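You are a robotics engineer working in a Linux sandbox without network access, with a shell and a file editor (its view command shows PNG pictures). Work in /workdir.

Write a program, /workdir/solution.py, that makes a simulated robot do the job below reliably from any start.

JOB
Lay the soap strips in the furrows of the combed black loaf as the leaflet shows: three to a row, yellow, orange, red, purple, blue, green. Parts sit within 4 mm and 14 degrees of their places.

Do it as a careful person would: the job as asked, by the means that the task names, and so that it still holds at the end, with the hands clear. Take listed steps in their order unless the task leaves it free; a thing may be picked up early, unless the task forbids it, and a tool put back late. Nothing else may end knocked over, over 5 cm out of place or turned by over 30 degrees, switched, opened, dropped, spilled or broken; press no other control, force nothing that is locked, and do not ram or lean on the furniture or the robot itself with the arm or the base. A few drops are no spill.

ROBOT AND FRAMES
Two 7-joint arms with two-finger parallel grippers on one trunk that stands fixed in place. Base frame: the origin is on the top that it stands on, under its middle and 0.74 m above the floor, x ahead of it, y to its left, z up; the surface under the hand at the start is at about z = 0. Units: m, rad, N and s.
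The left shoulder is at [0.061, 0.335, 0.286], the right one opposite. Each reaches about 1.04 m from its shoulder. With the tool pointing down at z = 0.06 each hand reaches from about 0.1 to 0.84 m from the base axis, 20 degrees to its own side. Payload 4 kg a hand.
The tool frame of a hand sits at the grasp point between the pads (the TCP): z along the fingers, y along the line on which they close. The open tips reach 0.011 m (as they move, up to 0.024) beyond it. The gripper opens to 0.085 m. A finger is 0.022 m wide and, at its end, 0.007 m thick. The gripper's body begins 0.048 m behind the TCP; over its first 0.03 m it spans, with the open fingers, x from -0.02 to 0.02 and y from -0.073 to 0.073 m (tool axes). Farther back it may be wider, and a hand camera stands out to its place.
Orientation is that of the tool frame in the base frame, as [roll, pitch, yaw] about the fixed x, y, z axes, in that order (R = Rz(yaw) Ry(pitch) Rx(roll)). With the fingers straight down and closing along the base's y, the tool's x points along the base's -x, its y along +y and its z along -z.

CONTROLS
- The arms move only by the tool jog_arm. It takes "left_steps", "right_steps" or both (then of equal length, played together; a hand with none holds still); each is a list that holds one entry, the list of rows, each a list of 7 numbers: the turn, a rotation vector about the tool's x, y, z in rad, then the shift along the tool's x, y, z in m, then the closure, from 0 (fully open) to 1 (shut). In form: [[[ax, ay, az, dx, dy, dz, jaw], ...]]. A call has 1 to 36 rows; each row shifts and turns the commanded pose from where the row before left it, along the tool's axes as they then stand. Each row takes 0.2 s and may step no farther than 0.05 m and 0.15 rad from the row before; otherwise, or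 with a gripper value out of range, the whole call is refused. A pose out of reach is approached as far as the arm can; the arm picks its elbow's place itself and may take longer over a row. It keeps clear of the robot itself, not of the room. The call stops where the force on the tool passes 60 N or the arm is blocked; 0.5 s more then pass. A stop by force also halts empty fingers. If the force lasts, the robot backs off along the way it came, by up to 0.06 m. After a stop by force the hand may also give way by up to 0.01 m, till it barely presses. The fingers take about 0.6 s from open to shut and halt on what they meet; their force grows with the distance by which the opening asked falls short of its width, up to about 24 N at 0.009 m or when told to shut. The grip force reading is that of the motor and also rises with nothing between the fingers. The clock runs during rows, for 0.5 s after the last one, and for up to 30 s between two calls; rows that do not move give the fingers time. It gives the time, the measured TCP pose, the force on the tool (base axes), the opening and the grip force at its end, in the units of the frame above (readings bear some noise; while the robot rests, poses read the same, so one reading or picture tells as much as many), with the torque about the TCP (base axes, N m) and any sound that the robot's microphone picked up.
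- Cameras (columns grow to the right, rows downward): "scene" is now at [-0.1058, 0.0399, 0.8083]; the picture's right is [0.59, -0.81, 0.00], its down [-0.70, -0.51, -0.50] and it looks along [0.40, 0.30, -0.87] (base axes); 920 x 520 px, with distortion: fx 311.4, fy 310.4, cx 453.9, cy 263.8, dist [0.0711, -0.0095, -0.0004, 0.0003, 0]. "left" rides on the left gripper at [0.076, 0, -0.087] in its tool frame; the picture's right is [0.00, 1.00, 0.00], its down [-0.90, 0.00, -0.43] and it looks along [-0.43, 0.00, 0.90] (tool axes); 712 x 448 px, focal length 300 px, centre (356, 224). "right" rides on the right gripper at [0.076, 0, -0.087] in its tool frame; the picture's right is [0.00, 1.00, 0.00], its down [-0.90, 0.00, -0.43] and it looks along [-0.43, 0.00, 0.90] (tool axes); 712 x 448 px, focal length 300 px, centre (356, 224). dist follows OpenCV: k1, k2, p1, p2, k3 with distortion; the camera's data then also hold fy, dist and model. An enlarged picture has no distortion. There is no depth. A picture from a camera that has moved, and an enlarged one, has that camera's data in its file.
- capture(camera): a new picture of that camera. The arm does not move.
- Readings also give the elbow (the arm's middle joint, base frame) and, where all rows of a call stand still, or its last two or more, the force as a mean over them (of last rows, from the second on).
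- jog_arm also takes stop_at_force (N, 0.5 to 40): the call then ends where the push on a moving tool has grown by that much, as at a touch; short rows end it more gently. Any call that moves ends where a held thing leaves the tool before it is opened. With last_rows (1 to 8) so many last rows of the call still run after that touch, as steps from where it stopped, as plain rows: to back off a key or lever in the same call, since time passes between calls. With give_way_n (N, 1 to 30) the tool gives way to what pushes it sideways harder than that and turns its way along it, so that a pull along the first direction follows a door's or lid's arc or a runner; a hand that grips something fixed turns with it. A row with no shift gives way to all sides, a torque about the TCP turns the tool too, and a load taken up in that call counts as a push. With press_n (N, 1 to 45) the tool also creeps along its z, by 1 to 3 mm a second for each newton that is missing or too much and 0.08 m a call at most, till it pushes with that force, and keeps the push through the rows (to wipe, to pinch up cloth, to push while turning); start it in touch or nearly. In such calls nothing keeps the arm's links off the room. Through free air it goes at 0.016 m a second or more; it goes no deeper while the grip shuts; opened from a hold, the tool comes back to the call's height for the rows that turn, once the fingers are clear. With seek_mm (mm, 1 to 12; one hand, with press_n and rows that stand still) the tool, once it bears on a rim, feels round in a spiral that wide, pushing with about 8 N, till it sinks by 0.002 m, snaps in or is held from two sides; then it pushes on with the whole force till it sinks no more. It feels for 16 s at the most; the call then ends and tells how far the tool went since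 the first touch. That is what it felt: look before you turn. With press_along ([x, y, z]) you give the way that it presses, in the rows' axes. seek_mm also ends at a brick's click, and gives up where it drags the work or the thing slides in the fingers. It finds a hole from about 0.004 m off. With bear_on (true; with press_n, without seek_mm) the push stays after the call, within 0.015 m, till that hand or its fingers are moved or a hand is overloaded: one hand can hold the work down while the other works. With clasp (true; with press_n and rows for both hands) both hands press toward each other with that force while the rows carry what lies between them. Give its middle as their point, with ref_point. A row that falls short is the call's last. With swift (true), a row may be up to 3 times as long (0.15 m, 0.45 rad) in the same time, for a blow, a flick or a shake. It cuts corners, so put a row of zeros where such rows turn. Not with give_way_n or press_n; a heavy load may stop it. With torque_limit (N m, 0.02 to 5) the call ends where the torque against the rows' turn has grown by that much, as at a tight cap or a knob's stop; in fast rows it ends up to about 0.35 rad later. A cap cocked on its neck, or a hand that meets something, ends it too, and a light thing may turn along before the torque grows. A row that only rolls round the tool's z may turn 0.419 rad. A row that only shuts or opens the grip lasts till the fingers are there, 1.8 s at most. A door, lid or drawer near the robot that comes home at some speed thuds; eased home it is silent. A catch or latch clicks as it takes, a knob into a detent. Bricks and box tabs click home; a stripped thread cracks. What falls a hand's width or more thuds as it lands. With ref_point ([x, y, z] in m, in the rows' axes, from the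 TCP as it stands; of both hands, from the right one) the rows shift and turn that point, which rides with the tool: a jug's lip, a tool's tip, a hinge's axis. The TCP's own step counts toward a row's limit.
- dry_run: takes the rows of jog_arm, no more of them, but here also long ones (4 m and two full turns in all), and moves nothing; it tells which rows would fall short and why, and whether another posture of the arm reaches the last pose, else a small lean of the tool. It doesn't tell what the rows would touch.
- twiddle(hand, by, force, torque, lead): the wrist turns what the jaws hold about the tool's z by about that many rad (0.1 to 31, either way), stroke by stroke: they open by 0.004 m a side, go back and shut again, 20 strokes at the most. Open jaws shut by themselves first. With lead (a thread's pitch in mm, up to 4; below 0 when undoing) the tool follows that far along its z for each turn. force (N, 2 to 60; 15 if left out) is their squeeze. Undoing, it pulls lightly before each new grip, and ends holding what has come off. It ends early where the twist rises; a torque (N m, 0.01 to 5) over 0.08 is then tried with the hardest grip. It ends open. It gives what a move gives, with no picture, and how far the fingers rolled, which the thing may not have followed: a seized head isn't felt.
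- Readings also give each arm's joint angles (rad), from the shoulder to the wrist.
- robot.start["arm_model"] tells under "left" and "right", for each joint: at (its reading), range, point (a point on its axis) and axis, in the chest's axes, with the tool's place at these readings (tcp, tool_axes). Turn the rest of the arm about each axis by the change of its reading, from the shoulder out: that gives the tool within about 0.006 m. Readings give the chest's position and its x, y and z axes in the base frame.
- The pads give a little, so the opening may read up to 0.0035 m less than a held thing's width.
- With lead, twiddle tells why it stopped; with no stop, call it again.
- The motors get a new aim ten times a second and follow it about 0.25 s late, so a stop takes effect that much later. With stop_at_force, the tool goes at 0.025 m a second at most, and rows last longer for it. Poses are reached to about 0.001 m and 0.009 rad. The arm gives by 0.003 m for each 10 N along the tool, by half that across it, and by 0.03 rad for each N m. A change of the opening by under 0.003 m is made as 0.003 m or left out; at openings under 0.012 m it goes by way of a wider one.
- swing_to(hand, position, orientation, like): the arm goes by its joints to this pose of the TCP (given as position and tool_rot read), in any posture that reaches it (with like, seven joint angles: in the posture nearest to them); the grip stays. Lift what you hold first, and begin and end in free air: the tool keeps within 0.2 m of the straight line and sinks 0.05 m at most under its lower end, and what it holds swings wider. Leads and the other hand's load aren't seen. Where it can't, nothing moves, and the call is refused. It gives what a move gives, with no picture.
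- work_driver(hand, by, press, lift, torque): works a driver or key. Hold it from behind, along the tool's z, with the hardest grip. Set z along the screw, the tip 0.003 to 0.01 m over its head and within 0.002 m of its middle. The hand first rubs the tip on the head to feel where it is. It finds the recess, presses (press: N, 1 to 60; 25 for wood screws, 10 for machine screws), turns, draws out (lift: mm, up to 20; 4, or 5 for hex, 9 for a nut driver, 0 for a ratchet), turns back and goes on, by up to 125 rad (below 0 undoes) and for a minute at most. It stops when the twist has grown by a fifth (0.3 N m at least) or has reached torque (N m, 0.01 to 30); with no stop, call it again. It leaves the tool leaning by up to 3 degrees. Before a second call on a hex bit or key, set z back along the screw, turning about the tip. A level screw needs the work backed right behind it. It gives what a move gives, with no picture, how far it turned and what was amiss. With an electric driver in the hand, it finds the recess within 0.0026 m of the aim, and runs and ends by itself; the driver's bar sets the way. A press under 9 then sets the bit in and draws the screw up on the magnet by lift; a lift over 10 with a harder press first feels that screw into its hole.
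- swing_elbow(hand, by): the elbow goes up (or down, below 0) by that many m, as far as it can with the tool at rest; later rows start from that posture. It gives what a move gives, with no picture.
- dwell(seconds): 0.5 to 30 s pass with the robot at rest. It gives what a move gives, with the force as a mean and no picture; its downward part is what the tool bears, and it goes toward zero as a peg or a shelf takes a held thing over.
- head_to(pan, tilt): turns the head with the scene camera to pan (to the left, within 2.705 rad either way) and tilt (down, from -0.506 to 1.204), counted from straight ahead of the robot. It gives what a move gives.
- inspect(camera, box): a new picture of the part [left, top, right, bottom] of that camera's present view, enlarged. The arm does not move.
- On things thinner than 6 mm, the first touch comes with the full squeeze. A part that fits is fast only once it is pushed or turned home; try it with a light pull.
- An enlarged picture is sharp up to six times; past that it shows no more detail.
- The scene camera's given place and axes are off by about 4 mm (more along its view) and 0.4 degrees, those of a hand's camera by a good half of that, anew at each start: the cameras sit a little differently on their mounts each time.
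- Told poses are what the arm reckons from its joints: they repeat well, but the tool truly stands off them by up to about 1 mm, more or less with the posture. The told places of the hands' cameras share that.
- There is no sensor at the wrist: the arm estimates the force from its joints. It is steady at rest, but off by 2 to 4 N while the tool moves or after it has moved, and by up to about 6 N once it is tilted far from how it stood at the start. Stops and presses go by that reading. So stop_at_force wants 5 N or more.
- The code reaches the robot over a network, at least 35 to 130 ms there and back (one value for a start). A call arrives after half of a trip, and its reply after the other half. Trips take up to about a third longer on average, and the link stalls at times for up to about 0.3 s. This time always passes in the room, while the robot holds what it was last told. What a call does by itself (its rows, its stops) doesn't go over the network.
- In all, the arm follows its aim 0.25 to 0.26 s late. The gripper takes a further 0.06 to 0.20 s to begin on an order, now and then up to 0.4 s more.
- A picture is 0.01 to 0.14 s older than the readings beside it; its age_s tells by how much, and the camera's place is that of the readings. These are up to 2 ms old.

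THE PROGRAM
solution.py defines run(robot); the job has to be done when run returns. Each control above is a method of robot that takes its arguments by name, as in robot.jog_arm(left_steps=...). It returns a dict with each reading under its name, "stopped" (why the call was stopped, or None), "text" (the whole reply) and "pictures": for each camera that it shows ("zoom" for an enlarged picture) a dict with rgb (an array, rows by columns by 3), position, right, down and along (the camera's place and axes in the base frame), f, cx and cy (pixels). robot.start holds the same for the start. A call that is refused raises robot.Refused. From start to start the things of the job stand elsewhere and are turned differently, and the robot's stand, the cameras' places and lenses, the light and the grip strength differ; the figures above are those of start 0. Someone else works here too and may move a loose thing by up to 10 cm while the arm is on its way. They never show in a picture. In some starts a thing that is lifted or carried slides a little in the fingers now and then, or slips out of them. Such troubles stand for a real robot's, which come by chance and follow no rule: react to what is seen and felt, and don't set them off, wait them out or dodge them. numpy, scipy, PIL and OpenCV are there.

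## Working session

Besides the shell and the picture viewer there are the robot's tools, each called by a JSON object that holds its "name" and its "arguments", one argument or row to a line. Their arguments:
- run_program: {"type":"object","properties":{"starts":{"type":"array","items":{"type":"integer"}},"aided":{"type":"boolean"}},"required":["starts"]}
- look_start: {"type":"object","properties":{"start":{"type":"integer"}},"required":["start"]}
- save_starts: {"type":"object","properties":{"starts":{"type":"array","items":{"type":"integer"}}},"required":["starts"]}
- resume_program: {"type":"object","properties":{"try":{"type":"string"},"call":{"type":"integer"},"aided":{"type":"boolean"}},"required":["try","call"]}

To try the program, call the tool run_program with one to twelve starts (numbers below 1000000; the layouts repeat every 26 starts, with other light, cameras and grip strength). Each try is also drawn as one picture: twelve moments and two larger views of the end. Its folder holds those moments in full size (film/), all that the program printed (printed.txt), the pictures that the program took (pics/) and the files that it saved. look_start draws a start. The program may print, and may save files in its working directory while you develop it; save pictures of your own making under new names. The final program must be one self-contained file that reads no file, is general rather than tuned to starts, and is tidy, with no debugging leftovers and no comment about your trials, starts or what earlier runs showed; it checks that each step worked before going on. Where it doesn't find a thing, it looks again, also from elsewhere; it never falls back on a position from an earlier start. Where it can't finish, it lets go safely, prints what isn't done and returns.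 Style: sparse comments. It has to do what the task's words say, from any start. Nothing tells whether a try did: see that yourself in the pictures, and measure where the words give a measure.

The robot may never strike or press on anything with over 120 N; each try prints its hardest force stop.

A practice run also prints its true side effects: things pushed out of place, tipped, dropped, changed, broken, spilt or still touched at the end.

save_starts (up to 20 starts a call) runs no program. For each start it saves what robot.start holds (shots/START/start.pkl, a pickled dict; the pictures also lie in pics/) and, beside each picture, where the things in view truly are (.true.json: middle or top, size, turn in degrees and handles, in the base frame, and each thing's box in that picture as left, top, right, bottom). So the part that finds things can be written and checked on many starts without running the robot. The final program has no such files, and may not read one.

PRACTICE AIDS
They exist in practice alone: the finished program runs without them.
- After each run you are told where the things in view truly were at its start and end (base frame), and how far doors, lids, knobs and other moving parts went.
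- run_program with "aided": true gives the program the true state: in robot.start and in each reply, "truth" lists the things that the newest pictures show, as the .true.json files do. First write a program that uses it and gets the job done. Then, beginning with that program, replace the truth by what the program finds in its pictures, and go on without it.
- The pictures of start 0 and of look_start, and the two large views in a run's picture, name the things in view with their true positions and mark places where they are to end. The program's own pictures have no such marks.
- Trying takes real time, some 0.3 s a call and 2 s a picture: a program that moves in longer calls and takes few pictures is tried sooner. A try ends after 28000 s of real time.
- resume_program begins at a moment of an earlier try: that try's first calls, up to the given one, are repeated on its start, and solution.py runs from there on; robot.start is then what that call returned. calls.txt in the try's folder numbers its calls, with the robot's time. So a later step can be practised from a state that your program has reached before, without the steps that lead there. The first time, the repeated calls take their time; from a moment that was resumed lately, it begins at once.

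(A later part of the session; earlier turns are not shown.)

```bash
cd /workdir && wc -l src/*.py && ls runs | tail -20
```

```text
  207 src/a_base.py
  268 src/b_vision.py
  167 src/c_arm.py
  640 src/d_job.py
  103 src/dev.py
   65 src/x_roll.py
 1450 total
014_start6
015_start6
016_start6
017_start0
017_start6
018_start1
018_start4
019_start1
020_start0
020_start14
020_start2
020_start21
020_start3
020_start6
020_start8
020_start9
021_start0
021_start1
021_start4
021_start9
```

```bash
cd /workdir && cat src/a_base.py src/b_vision.py
```

```text
"""Lay 18 soap strips in the furrows of the combed loaf, three to a row, in rainbow order."""
import itertools
from types import SimpleNamespace

import cv2
import numpy as np
from scipy.ndimage import map_coordinates
from scipy.optimize import least_squares
from scipy.spatial.transform import Rotation

# Hue ranges in degrees, listed from the far furrow to the near one.
COLOURS = {'yellow': (38, 90), 'orange': (4, 28), 'red': (-25, 4),
           'purple': (238, 290), 'blue': (195, 238), 'green': (100, 170)}

LENGTH, WIDTH, HEIGHT = 0.095, 0.013, 0.0147
RIM_Z, FLOOR_Z = 0.0996, 0.0916
RIM_OUTER, RIM_INNER = (0.0518, 0.1538), (0.0445, 0.148)
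FURROWS = (0.0365, 0.0222, 0.0074, -0.0074, -0.0222, -0.0365)
SEATS = (-0.098, 0.0, 0.098)

SPAN, TIP = 0.0853, 0.0244   # widest opening; how far the tips reach past the TCP
OPEN, LOOSE = 0.026, 0.016   # openings to take and to let go of a strip
GRIP_Z = 0.0063              # height of the tips above a strip's underside
MARGIN = 0.004
deg = np.radians
inv = np.linalg.inv


class Trouble(Exception):
    """A step did not go as planned."""


# ---------------------------------------------------------------- geometry

def frame(x=0.0, y=0.0, z=0.0, yaw=0.0, pitch=0.0, roll=0.0):
    x, y, z, yaw, pitch, roll = np.broadcast_arrays(x, y, z, yaw, pitch, roll)
    T = np.tile(np.eye(4), (x.size, 1, 1))
    angles = np.stack([roll, pitch, yaw], -1).reshape(-1, 3)
    T[:, :3, :3] = Rotation.from_euler('xyz', angles).as_matrix()
    T[:, :3, 3] = np.stack([x, y, z], -1).reshape(-1, 3)
    return T.reshape(x.shape + (4, 4))


DOWN = np.diag([-1.0, 1.0, -1.0, 1.0])
FLIP = np.diag([-1.0, -1.0, 1.0, 1.0])


def grid(*axes):
    return [a.ravel() for a in np.meshgrid(*axes, indexing='ij')]


def apply(T, points):
    return np.asarray(points) @ T[..., :3, :3].swapaxes(-1, -2) + T[..., None, :3, 3]


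def shifted(T, by):
    T = T.copy()
    T[..., :3, 3] += by
    return T


def raised(T, by):
    return shifted(T, [0, 0, by])


def heading(T):
    return np.arctan2(T[..., 1, 0], T[..., 0, 0])


def half_turn(angle):
    return (angle + np.pi / 2) % np.pi - np.pi / 2


def apart(A, B):
    """Distance and angle between two strip poses; a strip's ends are alike."""
    return np.linalg.norm(A[:2, 3] - B[:2, 3]), abs(half_turn(heading(A) - heading(B)))


def turns(R):
    return Rotation.from_matrix(R).as_rotvec()


def line(A, B):
    turn, shift = turns(A[:3, :3].T @ B[:3, :3]), B[:3, 3] - A[:3, 3]
    count = 2 + int(max(np.linalg.norm(shift) / 0.003, np.linalg.norm(turn) / 0.012))
    t = np.linspace(0, 1, count)[:, None]
    T = shifted(np.tile(A, (count, 1, 1)), t * shift)
    T[:, :3, :3] = A[:3, :3] @ Rotation.from_rotvec(t * turn).as_matrix()
    return T


def thinned(path, step, turn):
    """Poses of a dense path, about step metres or turn radians apart."""
    shift = np.linalg.norm(np.diff(path[:, :3, 3], axis=0), axis=1)
    angle = np.linalg.norm(turns(path[:-1, :3, :3].swapaxes(1, 2) @ path[1:, :3, :3]), axis=1)
    effort = np.r_[0, np.cumsum(np.maximum(shift / step, angle / turn) + 1e-9)]
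    marks = np.linspace(0, effort[-1], 1 + int(np.ceil(effort[-1])))
    return np.unique(np.searchsorted(effort, marks).clip(0, len(path) - 1))


class Solid:
    """A box in some frame, with its surface blown up by a radius."""

    def __init__(self, T, x0, x1, y0, y1, z0, z1, radius=0.0):
        low, high = np.sort([[x0, y0, z0], [x1, y1, z1]], axis=0)
        T = T @ frame(*(low + high) / 2)
        self.R, self.centre = T[:3, :3].astype(np.float32), T[:3, 3].astype(np.float32)
        self.half, self.radius = ((high - low) / 2).astype(np.float32), radius
        self.extent = np.abs(self.R) @ self.half + radius

    def distance(self, points):
        over = np.abs((points - self.centre) @ self.R) - self.half
        out = np.maximum(over, 0)
        return np.sqrt(np.einsum('...i,...i', out, out)) - self.radius - 0.01 * ~out.any(-1)

    def blocks(self, eye, rays, pad):
        """Whether the stretches from eye to eye + ray pass through it."""
        start, rays = (eye - self.centre) @ self.R, rays @ self.R + 1e-12
        middle, half = -start / rays, (self.half + self.radius + pad) / np.abs(rays)
        return (middle - half).max(-1).clip(0) < np.minimum((middle + half).min(-1), 1)


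def clearance(points, radii, solids, cap=0.03):
    """Least distance of each set of balls (sets, balls, 3) from the solids."""
    points = points.astype(np.float32)
    reach = np.broadcast_to(radii, points.shape[1]).astype(np.float32)
    low, high = (points - reach[:, None]).min(1) - cap, (points + reach[:, None]).max(1) + cap
    least = np.full(len(points), cap)
    for s in solids:
        near = ((low < s.centre + s.extent) & (high > s.centre - s.extent)).all(1) & (least > 0)
        if near.any():
            least[near] = np.minimum(least[near], (s.distance(points[near]) - reach).min(1))
    return least


def mould_solids(T):
    return [Solid(T, -0.058, 0.058, -0.159, 0.159, 0, 0.1, 0.002),
            Solid(T, -0.056, 0.056, -0.183, 0.183, 0.072, 0.083, 0.004),
            Solid(T, -0.033, 0.033, 0.16, 0.184, 0.09, 0.113, 0.003),
            Solid(T, -0.033, 0.033, -0.16, -0.184, 0.09, 0.113, 0.003)]


def bench_solids(T):
    """Leaflets, racks, trays and walls, in the frame of the mould's place on the bench."""
    solids = [Solid(T, *box) for box in (
        (0.135, 0.345, -0.22, 0.22, 0.066, 0.081), (0.142, 0.345, 0.205, 0.22, 0, 0.07),
        (0.142, 0.345, -0.205, -0.22, 0, 0.07), (-0.06, 0.06, -0.361, -0.41, 0, 0.016),
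        (-0.078, 0.078, -0.373, -0.41, 0, 0.057), (-0.11, 0.11, -0.405, -0.52, 0, 0.058),
        (-0.17, -0.14, -0.42, -0.51, 0, 0.013), (-0.2, 0.15, -0.52, -1.2, 0, 0.085),
        (-0.215, -0.01, 0.355, 0.71, 0, 0.06), (-0.36, -0.25, 0.36, 0.75, 0, 0.07),
        (-1, 1, -1.17, -2, 0, 2), (0.34, 1, -2, 2, 0, 2))]
    for x, y, z in ((0.1445, 0, 0.08), (0.0275, 0.56, 0), (0.1445, -0.665, 0)):
        solids.append(Solid(T @ frame(x, y, z, pitch=deg(36)), 0, 0.005, -0.21, 0.21, 0, 0.33))
        solids.append(Solid(T @ frame(x, y, z), 0.1, 0.25, -0.21, 0.21, 0, 0.13))
    return solids


def strip_solid(T):
    return Solid(T, -LENGTH / 2, LENGTH / 2, -WIDTH / 2, WIDTH / 2, 0, HEIGHT)


MAST = [Solid(frame(), 0, 0, 0, 0, 0, 0.01, 0.05),
        Solid(frame(), -0.06, 0.065, -0.03, 0.03, 0.04, 0.12),
        Solid(frame(-0.02, pitch=-0.16), 0, 0, 0, 0, 0.1, 0.8, 0.03)]
SPINE = np.c_[np.linspace(-0.041, 0.041, 12), np.zeros(12), np.full(12, HEIGHT / 2)]
SHAPE = np.array([(sx * x, sy * y, z) for sx in (-1, 1) for sy in (-1, 1) for x, y, z in (
    (0.0473, 0.0045, 0), (0.045, 0.0058, 0), (0.0475, 0.0045, 0.009), (0.045, 0.0064, 0.003),
    (0.045, 0.0064, 0.009), (0.0468, 0.003, 0.0125), (0.044, 0.0048, 0.0128), (0.043, 0.0018, HEIGHT))])


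def tip_reach(opening):
    return TIP - 0.057 + np.sqrt(0.057 ** 2 - max(opening / 2 - 0.006, 0) ** 2)


def finger_sections(opening):
    """Cross-sections of one finger, from its tip back: half x, inner y, outer y, z."""
    w, tip = opening / 2, tip_reach(opening)
    return np.array([(0.009, w, w + 0.0076, tip), (0.011, w, w + 0.015, tip - 0.005),
                     (0.011, w, w + 0.017, tip - 0.034), (0.0195, w + 0.002, w + 0.029, tip - 0.045),
                     (0.0195, w / 2 + 0.004, 0.053 + 0.5 * w, tip / 2 - 0.058),
                     (0.0195, 0.007, 0.063 + 0.24 * w, -0.07), (0.0195, 0.007, 0.05, -0.09)])


def box_surface(x0, x1, y0, y1, z0, z1):
    axes = [np.linspace(a, b, 2 + int(abs(b - a) / 0.012)) for a, b in ((x0, x1), (y0, y1), (z0, z1))]
    P = np.stack(grid(*axes), 1)
    return P[((P == P.min(0)) | (P == P.max(0))).any(1)]


CAMERA = frame(0.076, 0, -0.087, pitch=-0.444) @ frame(yaw=np.pi / 2)


def hand_balls(opening):
    """The hand and wrist as balls in the tool frame."""
    points, sections = [], finger_sections(opening)
    for a, b in zip(sections, sections[1:]):
        for x, inner, outer, z in np.linspace(a, b, 1 + int(np.ceil((a[3] - b[3]) / 0.009)), endpoint=False):
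            points += [(sx * x, sy * y, z) for sx in (-1, 1) for sy in (-1, 1)
                       for y in np.linspace(inner, outer, 2 + int((outer - inner) / 0.02))]
            points += [(0, sy * outer, z) for sy in (-1, 1)]
    points = np.vstack([points, apply(CAMERA, box_surface(-0.022, 0.022, -0.021, 0.021, -0.025, 0))])
    balls = [(0, 0, z, 0.04 if z > -0.14 else 0.046) for z in np.arange(-0.112, -0.3, -0.02)]
    balls += [(0, 0, -0.31, 0.062)] + [(0.07, y, -0.152, 0.018) for y in (-0.03, -0.01, 0.01, 0.03)]
    balls += [(-0.045, y, z, 0.017) for y in (-0.005, 0.005) for z in (-0.1, -0.11)]
    balls = np.vstack([np.c_[points, np.zeros(len(points))], balls])
    return balls[:, :3], balls[:, 3]


# ---------------------------------------------------------------- pictures

def correction(mount):
    return frame(*mount[:3], *mount[3:6])


def camera_pose(picture):
    T = frame(*picture['position'])
    T[:3, :3] = Rotation.from_matrix(np.array([picture[k] for k in ('right', 'down', 'along')]).T).as_matrix()
    return T


class View:
    """A picture with its camera. A hand camera's told place is corrected by mount."""

    def __init__(self, picture, tool=np.eye(4), mount=np.zeros(6), opening=None):
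        self.rgb = np.asarray(picture['rgb']).astype(np.float32)
        self.height, self.width = self.rgb.shape[:2]
        self.focal = np.array([picture['f'], picture.get('fy', picture['f'])])
        self.middle = np.array([picture['cx'], picture['cy']]) - 0.5
        self.dist = picture.get('dist')
        self.tool, self.on_tool = tool, inv(tool) @ camera_pose(picture)
        self.remount(mount)
        self.hand = np.zeros((self.height, self.width), np.uint8)
        if opening is not None:
            self.draw_hand(opening)

    def remount(self, mount):
        self.T = self.tool @ CAMERA @ correction(mount) @ inv(CAMERA) @ self.on_tool
        self.eye = self.T[:3, 3]

    def project(self, points):
        local = (points - self.eye) @ self.T[:3, :3]
        flat = local[..., :2] / np.maximum(local[..., 2:], 1e-3)
        if self.dist is not None:
            r2 = (flat ** 2).sum(-1, keepdims=True).clip(0, 4)
            flat = flat * (1 + self.dist[0] * r2 + self.dist[1] * r2 ** 2 + self.dist[4] * r2 ** 3)
        return flat * self.focal + self.middle

    def on_plane(self, pixels, z):
        flat = (pixels - self.middle) / self.focal
        rays = np.concatenate([flat, np.ones_like(flat[..., :1])], -1) @ self.T[:3, :3].T
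        return self.eye + rays * (self.eye[2] - z) / np.maximum(-rays[..., 2:], 0.02)

    def silhouette(self, points, grow=0):
        mask = np.zeros_like(self.hand)
        corners = np.round(self.project(points).clip(-3000, 3000)).astype(np.int32)
        cv2.fillConvexPoly(mask, cv2.convexHull(corners), 1)
        return cv2.dilate(mask, np.ones((2 * grow + 1,) * 2, np.uint8)) > 0

    def draw_hand(self, opening):
        sections = finger_sections(opening)[:-1]
        for a, b, side in zip([*sections[:-1]] * 2, [*sections[1:]] * 2, np.repeat((-1, 1), 5)):
            corners = [(sx * s[0], side * y, s[3]) for s in (a, b) for sx in (-1, 1) for y in s[1:3]]
            self.hand |= self.silhouette(apply(self.tool, corners), 4)
        palm = np.stack(grid((-0.02, 0.02), (-0.07, 0.07), (-0.05, -0.08)), 1)
        self.hand |= self.silhouette(apply(self.tool, palm), 4)

    def shows(self, points, solids=(), border=6):
        u, v = np.round(self.project(points).clip(-1, 5000)).astype(int).T
        inside = (u >= border) & (u < self.width - border) & (v >= border) & (v < self.height - border)
        inside[inside] = self.hand[v[inside], u[inside]] == 0
        for s in solids:
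            inside &= ~s.blocks(self.eye, points - self.eye, 0.001)
        return inside

    def hidden(self, solids, z):
        """Pixels where the plane at height z is covered by the hand or a solid."""
        u, v = np.meshgrid(np.arange(0.5, self.width, 2), np.arange(0.5, self.height, 2))
        rays = (self.on_plane(np.stack([u, v], -1), z) - self.eye).astype(np.float32)
        mask = np.linalg.norm(rays, axis=-1) > 0.75
        for s in solids:
            mask[~mask] = s.blocks(self.eye, rays[~mask], 0.003)
        mask = cv2.resize(mask.astype(np.uint8), (self.width, self.height), interpolation=cv2.INTER_NEAREST)
        mask[[0, -1]] = mask[:, [0, -1]] = 1
        return (mask | self.hand) > 0

    def cast(self):
        """The colour of grey things in this picture."""
        pixels = self.rgb[::4, ::4].reshape(-1, 3)
        top, low = pixels.max(1), pixels.min(1)
        grey = pixels[(top > 70) & (top < 235) & (top - low < 0.3 * top)]
        return np.median(grey / grey.mean(1, keepdims=True), 0) if len(grey) > 200 else np.ones(3)

    def balance(self, cast):
        hsv = cv2.cvtColor((self.rgb / cast).astype(np.float32), cv2.COLOR_RGB2HSV)
        self.hue, self.value = (hsv[..., 0] + 40) % 360 - 40, hsv[..., 2]
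        self.saturation = np.minimum(hsv[..., 1], cv2.cvtColor(self.rgb, cv2.COLOR_RGB2HSV)[..., 1] + 0.03)

    def mask(self, colour):
        low, high = COLOURS[colour]
        mask = (self.hue > low - 5) & (self.hue < high + 5) & (self.saturation > 0.27)
        mask &= self.saturation * self.value > 14
        return cv2.medianBlur(mask.astype(np.uint8), 3) > 0


def spot_mould(view, centre, reach, yaws):
    """Best match of a crimson ring round something that is not bare bench: score, pose."""
    step = 0.002
    xs, ys = (np.arange(c - r - 0.17, c + r + 0.17, step) for c, r in zip(centre, reach))
    points = np.stack([*np.meshgrid(xs, ys, indexing='ij'), np.full((len(xs), len(ys)), RIM_Z)], -1)
    u, v = view.project(points).astype(np.float32).transpose(2, 0, 1)
    top = cv2.remap(view.rgb / view.cast().astype(np.float32), u, v, cv2.INTER_LINEAR) + 4
    r, g, b = top.transpose(2, 0, 1)
    known = top.max(2) > 4.5
    crimson = (np.clip(((r - g) / r - 0.25) / 0.25, 0, 1) * (b > 0.9 * g)).astype(np.float32)
    filling = (known & (crimson < 0.3) & ((top.max(2) < 90) | (top.min(2) < 0.6 * top.max(2)))).astype(np.float32)
    x, y = np.meshgrid(*[np.arange(-85, 86) * step] * 2, indexing='ij')
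    best = (-np.inf, None)
    for yaw in yaws:
        a, c = np.abs(x * np.cos(yaw) + y * np.sin(yaw)), np.abs(y * np.cos(yaw) - x * np.sin(yaw))
        beyond = np.maximum(a - RIM_OUTER[0], c - RIM_OUTER[1])
        ring, inside, outside = (m / m.sum() for m in (
            (beyond < 0) & (beyond > -0.007), beyond < -0.012, (beyond > 0.001) & (beyond < 0.006)))
        score = cv2.filter2D(crimson, -1, ring - inside - 0.5 * outside) + cv2.filter2D(filling, -1, inside)
        score = score[85:-85, 85:-85]
        i, j = np.unravel_index(score.argmax(), score.shape)
        if score[i, j] > best[0]:
            best = (score[i, j], frame(xs[i + 85], ys[j + 85], yaw=yaw))
    return best


def rim_samples():
    points, normals = [], []
    for (a, b), outward in ((RIM_OUTER, 1), (RIM_INNER, -1)):
        for s in (-1, 1):
            points += [(s * a, y, RIM_Z) for y in np.linspace(-0.14, 0.14, 60)]
            points += [(x, s * b, RIM_Z) for x in np.linspace(-0.038, 0.038, 30)]
            normals += [(s * outward, 0, 0)] * 60 + [(0, s * outward, 0)] * 30
    return np.array(points), np.array(normals, float)


RIM_POINTS, RIM_NORMALS = rim_samples()


def rim_edges(view, mould, window):
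    """Look for the rim's edges where they stand free against what lies below."""
    points, normals = apply(mould, RIM_POINTS), RIM_NORMALS @ mould[:3, :3].T
    sight = view.eye - points
    which = np.flatnonzero(view.shows(points, border=10) & ((sight * normals).sum(1) < 0)
                           & (np.linalg.norm(sight, axis=1) < 2.2 * sight[:, 2]))
    points, normals = points[which], normals[which]
    pixels = view.project(points)
    along = view.project(points + 0.001 * np.cross([0, 0, 1], normals)) - pixels
    across = along[:, ::-1] * [1, -1] / np.linalg.norm(along, axis=1, keepdims=True)
    span = ((view.project(points + window * normals) - pixels) * across).sum(1, keepdims=True)
    across, span = across * np.sign(span), np.maximum(np.abs(span), 2.5)
    trial = pixels[:, None] + (span * np.linspace(-1, 1, 81))[..., None] * across[:, None]
    redness = cv2.GaussianBlur(view.rgb[..., 0] - view.rgb[..., 1], (0, 0), 0.7)
    inner, outer = (map_coordinates(redness, (trial + k * across[:, None])[..., ::-1].transpose(2, 0, 1), order=1)
                    for k in (-1, 1))
    drop = inner - outer
    at = drop.argmax(1)
    found = (drop.max(1, initial=0) > 12) & (at > 0) & (at < 80)
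    return SimpleNamespace(points=RIM_POINTS[which][found], pixels=trial[np.arange(len(at)), at][found],
                           across=across[found], expected=len(which))


def fit_rim(views, mould, mount=None, windows=(0.005, 0.002)):
    """Refine the mould's pose, and the camera's mount if given, on the rim's edges.

    Returns the pose, the mount, how many edge points should show, and the share of them that agree.
    """
    x = np.zeros(3) if mount is None else np.r_[0, 0, 0, mount]
    spread = np.array([0.01, 0.01, 0.03] + [0.003] * 3 + [0.004] * 3)[:len(x)]

    def placed(x):
        for view in views if mount is not None else ():
            view.remount(x[3:])
        return mould @ frame(x[0], x[1], yaw=x[2])

    def misses(x):
        pose = placed(x)
        return np.concatenate([((v.project(apply(pose, e.points)) - e.pixels) * e.across).sum(1)
                               for v, e in zip(views, edges)] + [x / spread])

    for window in windows:
        pose = placed(x)
        edges = [rim_edges(view, pose, window) for view in views]
        x = least_squares(misses, x, loss='cauchy', f_scale=0.6, x_scale=1e-3).x
    expected = sum(e.expected for e in edges)
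    agree = (np.abs(misses(x)[:-len(x)]) < 1.3).sum() / max(expected, 1)
    return placed(x), x[3:], expected, agree


class Outline:
    """The extremes of a mask in many directions; those that touch hidden pixels are only bounds."""

    def __init__(self, view, mask, hidden, pose):
        self.view, self.mask, self.hidden = view, mask, hidden
        edge = np.vstack(cv2.findContours(mask.astype(np.uint8), cv2.RETR_EXTERNAL, cv2.CHAIN_APPROX_NONE)[0])[:, 0]
        cut = cv2.dilate(hidden.astype(np.uint8), np.ones((5, 5), np.uint8))[edge[:, 1], edge[:, 0]] > 0
        ends = view.project(apply(pose, SPINE[[0, -1]]))
        angles = np.arctan2(*(ends[1] - ends[0])[::-1]) + deg(
            np.add.outer((0, 180), (-12, 0, 12, 30, 55, 75, 84, 90, 96, 105, 125, 150)).ravel())
        self.ways = np.stack([np.cos(angles), np.sin(angles)])
        extent = edge @ self.ways
        self.bound = extent[cut].max(0, initial=-np.inf) > extent.max(0) - 1
        self.extent = extent.max(0) + 0.5
        self.scale = np.linalg.norm(pose[:3, 3] - view.eye) / view.focal[0]

    def misses(self, pose, grow):
        over = ((self.view.project(apply(pose, SHAPE)) @ self.ways).max(0) + grow - self.extent) * self.scale
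        return np.where(self.bound, np.minimum(over, 0), over)


def fit_strip(outlines, start):
    """Fit a strip to its outlines: level at the given height from one, freely from several."""
    prior = np.array([0.0006, 0.003, 0.003, 0.003, 0.003, 0.0003])[:4 if len(outlines) == 1 else 6]

    def placed(x):
        _, along, across, yaw, z, pitch = np.r_[x, 0, 0][:6]
        return start @ frame(along, across, z, yaw, pitch)

    def misses(x):
        return np.concatenate([o.misses(placed(x), x[0]) for o in outlines] + [x * prior])

    fit = least_squares(misses, 0 * prior, loss='soft_l1', f_scale=0.001,
                        x_scale=(1, 1e-3, 1e-3, 0.02, 1e-3, 0.02)[:len(prior)])
    pose, first = placed(fit.x), outlines[0]
    model = first.view.silhouette(apply(pose, SHAPE))
    shown = (model & ~first.hidden).sum()
    error = np.sqrt((fit.fun[:-len(prior)] ** 2).sum() / max(sum((~o.bound).sum() for o in outlines), 1))
    return SimpleNamespace(pose=pose, error=error, scale=first.scale, ends=(~first.bound[[1, 13]]).sum(),
                           shown=shown / max(model.sum(), 1), filled=(model & first.mask).sum() / max(shown, 1))


def strip_ends(view, colour, pose):
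    """How far a strip's two ends stand off along its axis, the +x end first; nan where none shows."""
    mask = view.mask(colour).astype(np.float32)
    pixels = view.project(apply(pose, SHAPE))
    axis = np.diff(view.project(apply(pose, SPINE[[0, -1]])), axis=0)[0]
    steps, offsets = np.arange(-0.018, 0.02, 0.0002), []
    for sign in (1, -1):
        x, _, z = SHAPE[np.argmax(sign * pixels @ axis)]
        along, across = np.meshgrid(x + sign * steps, np.linspace(-0.003, 0.003, 9))
        band = view.project(apply(pose, np.stack([along, across, np.full_like(along, z)], -1)))
        inside = map_coordinates(mask, band[..., ::-1].transpose(2, 0, 1), order=1).mean(0) > 0.25
        falls = np.flatnonzero(inside[:-1] & ~inside[1:])
        offsets.append(sign * steps[falls[0]] if len(falls) else np.nan)
    return offsets


def find_strips(view, hidden, z=0.0, colours=COLOURS):
    """Strips that lie level at height z."""
    found = []
    for colour in colours:
        mask = view.mask(colour) & ~hidden
        joined = cv2.morphologyEx(mask.astype(np.uint8), cv2.MORPH_CLOSE, np.ones((3, 3), np.uint8))
        _, labels, stats, _ = cv2.connectedComponentsWithStats(joined)
        for label in np.flatnonzero(stats[1:, cv2.CC_STAT_AREA] > 40) + 1:
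            blob = (labels == label) & mask
            low, high = COLOURS[colour]
            if not low < np.median(view.hue[blob]) <= high:
                continue
            flat = view.on_plane(np.argwhere(blob)[:, ::-1].astype(float), z + HEIGHT / 2)[:, :2]
            middle, sides, angle = cv2.minAreaRect(flat.astype(np.float32) * 1000)
            if not (28 < max(sides) < 135 and 6 < min(sides) < 45):
                continue
            yaw = deg(angle if sides[0] > sides[1] else angle + 90)
            rough = frame(middle[0] / 1000, middle[1] / 1000, z, yaw)
            fit = fit_strip([Outline(view, blob, hidden, rough)], rough)
            if fit.error < 0.0012 + 1.2 * fit.scale and fit.filled > 0.5 and fit.ends:
                fit.colour, fit.whole = colour, fit.ends == 2 and fit.shown > 0.85
                found.append(fit)
    return found
```

```bash
cd /workdir && cat src/c_arm.py
```

```text
# ---------------------------------------------------------------- arms

class Arm:
    def __init__(self, robot, side):
        self.robot, self.side = robot, side
        start, model = robot.start, robot.start['arm_model'][side]
        chest = np.eye(4)
        chest[:3] = np.array([*start['chest axes'], start['chest position']]).T
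        self.zero, self.pivots = np.array(model['at']), apply(chest, model['point'])
        axes = np.array(model['axis']) @ chest[:3, :3].T
        self.axes = axes / np.linalg.norm(axes, axis=1, keepdims=True)
        self.tool = np.eye(4)
        self.tool[:3, :3] = Rotation.from_matrix(chest[:3, :3] @ np.array(model['tool_axes']).T).as_matrix()
        self.tool[:3, 3] = apply(chest, [model['tcp']])[0]
        self.base = self.pivots[0, :2]
        self.column = Solid(frame(*self.base), 0, 0, 0, 0, 0, 0.29, 0.048)
        self.read(start)
        self.camera = inv(self.pose) @ camera_pose(start['pictures'][side])
        self.opening = min(self.width, SPAN)
        self.mount, self.cast, self.calibrated = np.zeros(6), None, False
        self.parked, self.held = False, None

    def read(self, reply):
        self.pose = frame(*reply[self.side + '_position'], *reply[self.side + '_tool_rot'][::-1])
        self.q = np.array(reply[self.side + '_joint angles'])
        self.width, self.force = reply[self.side + '_grip_width'], np.array(reply[self.side + '_ft_force'])
        return reply

    def forward(self, q):
        """Tool poses, joint points and joint axes for rows of joint angles."""
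        R, t = np.tile(np.eye(3), (len(q), 1, 1)), np.zeros((len(q), 3))
        points, axes = [], []
        for pivot, axis, angle in zip(self.pivots, self.axes, (q - self.zero).T[..., None, None]):
            points.append(R @ pivot + t)
            axes.append(R @ axis)
            K = np.cross(np.eye(3), axis)
            R = R @ (np.eye(3) + np.sin(angle) * K + (1 - np.cos(angle)) * K @ K)
            t = points[-1] - R @ pivot
        T = np.tile(np.eye(4), (len(q), 1, 1))
        T[:, :3, :3], T[:, :3, 3] = R, t
        return T @ self.tool, np.stack(points, 1), np.stack(axes, 1)

    def solve(self, poses, seed=None, slack=0.0):
        """Elbow-up joint angles for the poses, and whether they keep off the limits."""
        if seed is None:
            wrist = poses[:, :2, 3] - 0.31 * poses[:, :2, 2] - self.base
            q = np.tile([0, 0.5, 0, 1.5, 0, 1.1, 0], (len(poses), 1))
            q[:, 0] = np.arctan2(wrist[:, 1], wrist[:, 0]) * self.axes[0, 2]
        else:
            q = np.array(np.broadcast_to(seed, (len(poses), 7)))
        free, miss = [0, 1, 3, 4, 5, 6], np.ones(len(poses))
        for _ in range(20):
            rest = np.flatnonzero(miss > 1e-4)
            if not len(rest):
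                break
            T, points, axes = self.forward(q[rest])
            error = np.c_[poses[rest, :3, 3] - T[:, :3, 3],
                          0.3 * turns(poses[rest, :3, :3] @ T[:, :3, :3].swapaxes(1, 2))]
            J = np.concatenate([np.cross(axes, T[:, None, :3, 3] - points), 0.3 * axes], 2)[:, free]
            step = np.linalg.solve(J @ J.swapaxes(1, 2) + 1e-5 * np.eye(6), J @ error[..., None])[..., 0]
            q[np.ix_(rest, free)] += step / np.maximum(1, np.abs(step).max(1, keepdims=True) / 0.6)
            miss[rest] = np.linalg.norm(error, axis=1)
        if seed is None:
            q = (q + np.pi) % (2 * np.pi) - np.pi
        return q, (miss < 1e-3) & ((q + slack > (-2.7, -1, -1, 0.35, -2.0, 0.2, -3.4))
                                   & (q - slack < (2.7, 1.7, 1, 2.47, 2.0, 1.98, 3.4))).all(1)

    def room(self, poses, solids, opening, load=None, q=None):
        """Clearance of the hand, of a strip in it, and, given joint angles, of the links."""
        points, radii = hand_balls(opening)
        if load is not None:
            points, radii = np.vstack([points, apply(load, SPINE)]), np.r_[radii, np.full(len(SPINE), WIDTH / 2)]
        placed = apply(poses, points)
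        least = clearance(placed, radii, solids)
        least[(placed[..., 2] - 1.3 * radii * (radii > WIDTH)).min(1) < 0.0015] = -0.01
        if q is not None:
            joints = self.forward(q)[1]
            links = [joints[:, a] + t * (joints[:, b] - joints[:, a])
                     for a, b, ts in ((1, 3, (0.6, 0.8)), (3, 5, np.linspace(0, 1, 7))) for t in ts]
            least = np.minimum(least, clearance(np.stack(links, 1), 0.052, solids))
        return least

    def effort(self, q, start=None):
        return (np.abs(q - (self.q if start is None else start)) * (1.5, 1.5, 0, 1, 1, 1, 1)).max(-1)

    def swing(self, q0, q1):
        q = np.linspace(q0, q1, 2 + int(np.abs(q1 - q0).max() / 0.006))
        return self.forward(q)[0], q

    def route(self, goal, q_goal, solids):
        """Legs of a free way to the goal: straight up, round by the joints, straight down."""
        opening = max(self.opening, self.width)
        ends = self.room(np.stack([self.pose, goal]), solids, opening, self.held).min()
        for height, tuck in ((0, 0), (0.17, 0), (0.21, 0), (0.27, 0), (0.27, 1), (0.36, 0), (0.36, 1)):
            a, b = (raised(T, max(0, height - T[2, 3])) for T in (self.pose, goal))
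            (qa, qb), solved = self.solve(np.stack([a, b]), np.stack([self.q, q_goal]), np.inf)
            tucked = [np.array([q[0], 0.15, 0, 1.9, 0, 1.09, q[6]]) for q in (qa, qb)] * tuck
            stops = [qa, *tucked, qb]
            path, q = (np.concatenate(part) for part in zip(*map(self.swing, stops, stops[1:])))
            t = np.linspace(0, 1, len(path))[:, None]
            path = shifted(path, (1 - t) * (a - path[0])[:3, 3] + t * (b - path[-1])[:3, 3])
            path[0], path[-1] = a, b
            some = thinned(path, 0.012, 0.08)
            if not solved.all() or self.room(path[some], solids, opening, self.held, q[some]).min() < 0.018:
                continue
            legs = [line(self.pose, a), path, line(b, goal)]
            if min(self.room(leg[::3], solids, opening, self.held).min() for leg in legs[::2]) >= min(ends - 0.002, 0.006):
                yield [leg for leg in legs if leg is path or len(leg) > 2]

    def rows(self, legs, step, turn):
        jaw = float(np.clip(1 - self.opening / SPAN, 0, 1))
        rows, last = [], self.pose
        for leg in legs:
            for pose in leg[thinned(leg, step, turn)[1:]]:
                change, last = inv(last) @ pose, pose
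                rows.append([*map(float, turns(change[:3, :3])), *map(float, change[:3, 3]), jaw])
            rows.append([0.0] * 6 + [jaw])
        return rows

    def can(self, legs):
        for coarse in (1, 1.5, 2, 3, 5, 8):
            rows = self.rows(legs, 0.04 * coarse, 0.125 * coarse)
            if len(rows) <= 36:
                try:
                    return 'fall short' not in self.robot.dry_run(**{self.side + '_steps': [rows]})['text']
                except self.robot.Refused:
                    break
        return False

    def jog(self, rows, **options):
        self.parked = False
        for i in range(0, len(rows), 36):
            reply = self.read(self.robot.jog_arm(**{self.side + '_steps': [rows[i:i + 36]]}, **options))
            if reply['stopped']:
                raise Trouble(f'{self.side} arm stopped: {reply["stopped"]}')

    def follow(self, legs, step=0.04, **options):
        self.jog(self.rows(legs, step, 0.125), **options)
        if np.linalg.norm((self.pose - legs[-1][-1])[:3, 3]) > 0.008:
            raise Trouble(f'{self.side} arm fell short')

    def move(self, goal, step=0.025, **options):
        self.follow([line(self.pose, goal)], step, **options)

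    def settle(self, goal, within=0.0006):
        for _ in range(3):
            if np.abs((self.pose - goal)[:3, 3]).max() < within:
                break
            self.move(goal)

    def grip(self, opening):
        self.opening = opening
        self.jog(self.rows([self.pose[None]] * 2, 1, 1))

    def view(self, box=None):
        if box is None:
            picture = self.robot.capture(camera=self.side)['pictures'][self.side]
            self.pose = camera_pose(picture) @ inv(self.camera)
        else:
            picture = self.robot.inspect(camera=self.side, box=[int(b) for b in box])['pictures']['zoom']
        view = View(picture, self.pose, self.mount, self.width)
        if self.cast is None:
            self.cast = view.cast()
        view.balance(self.cast)
        return view
```

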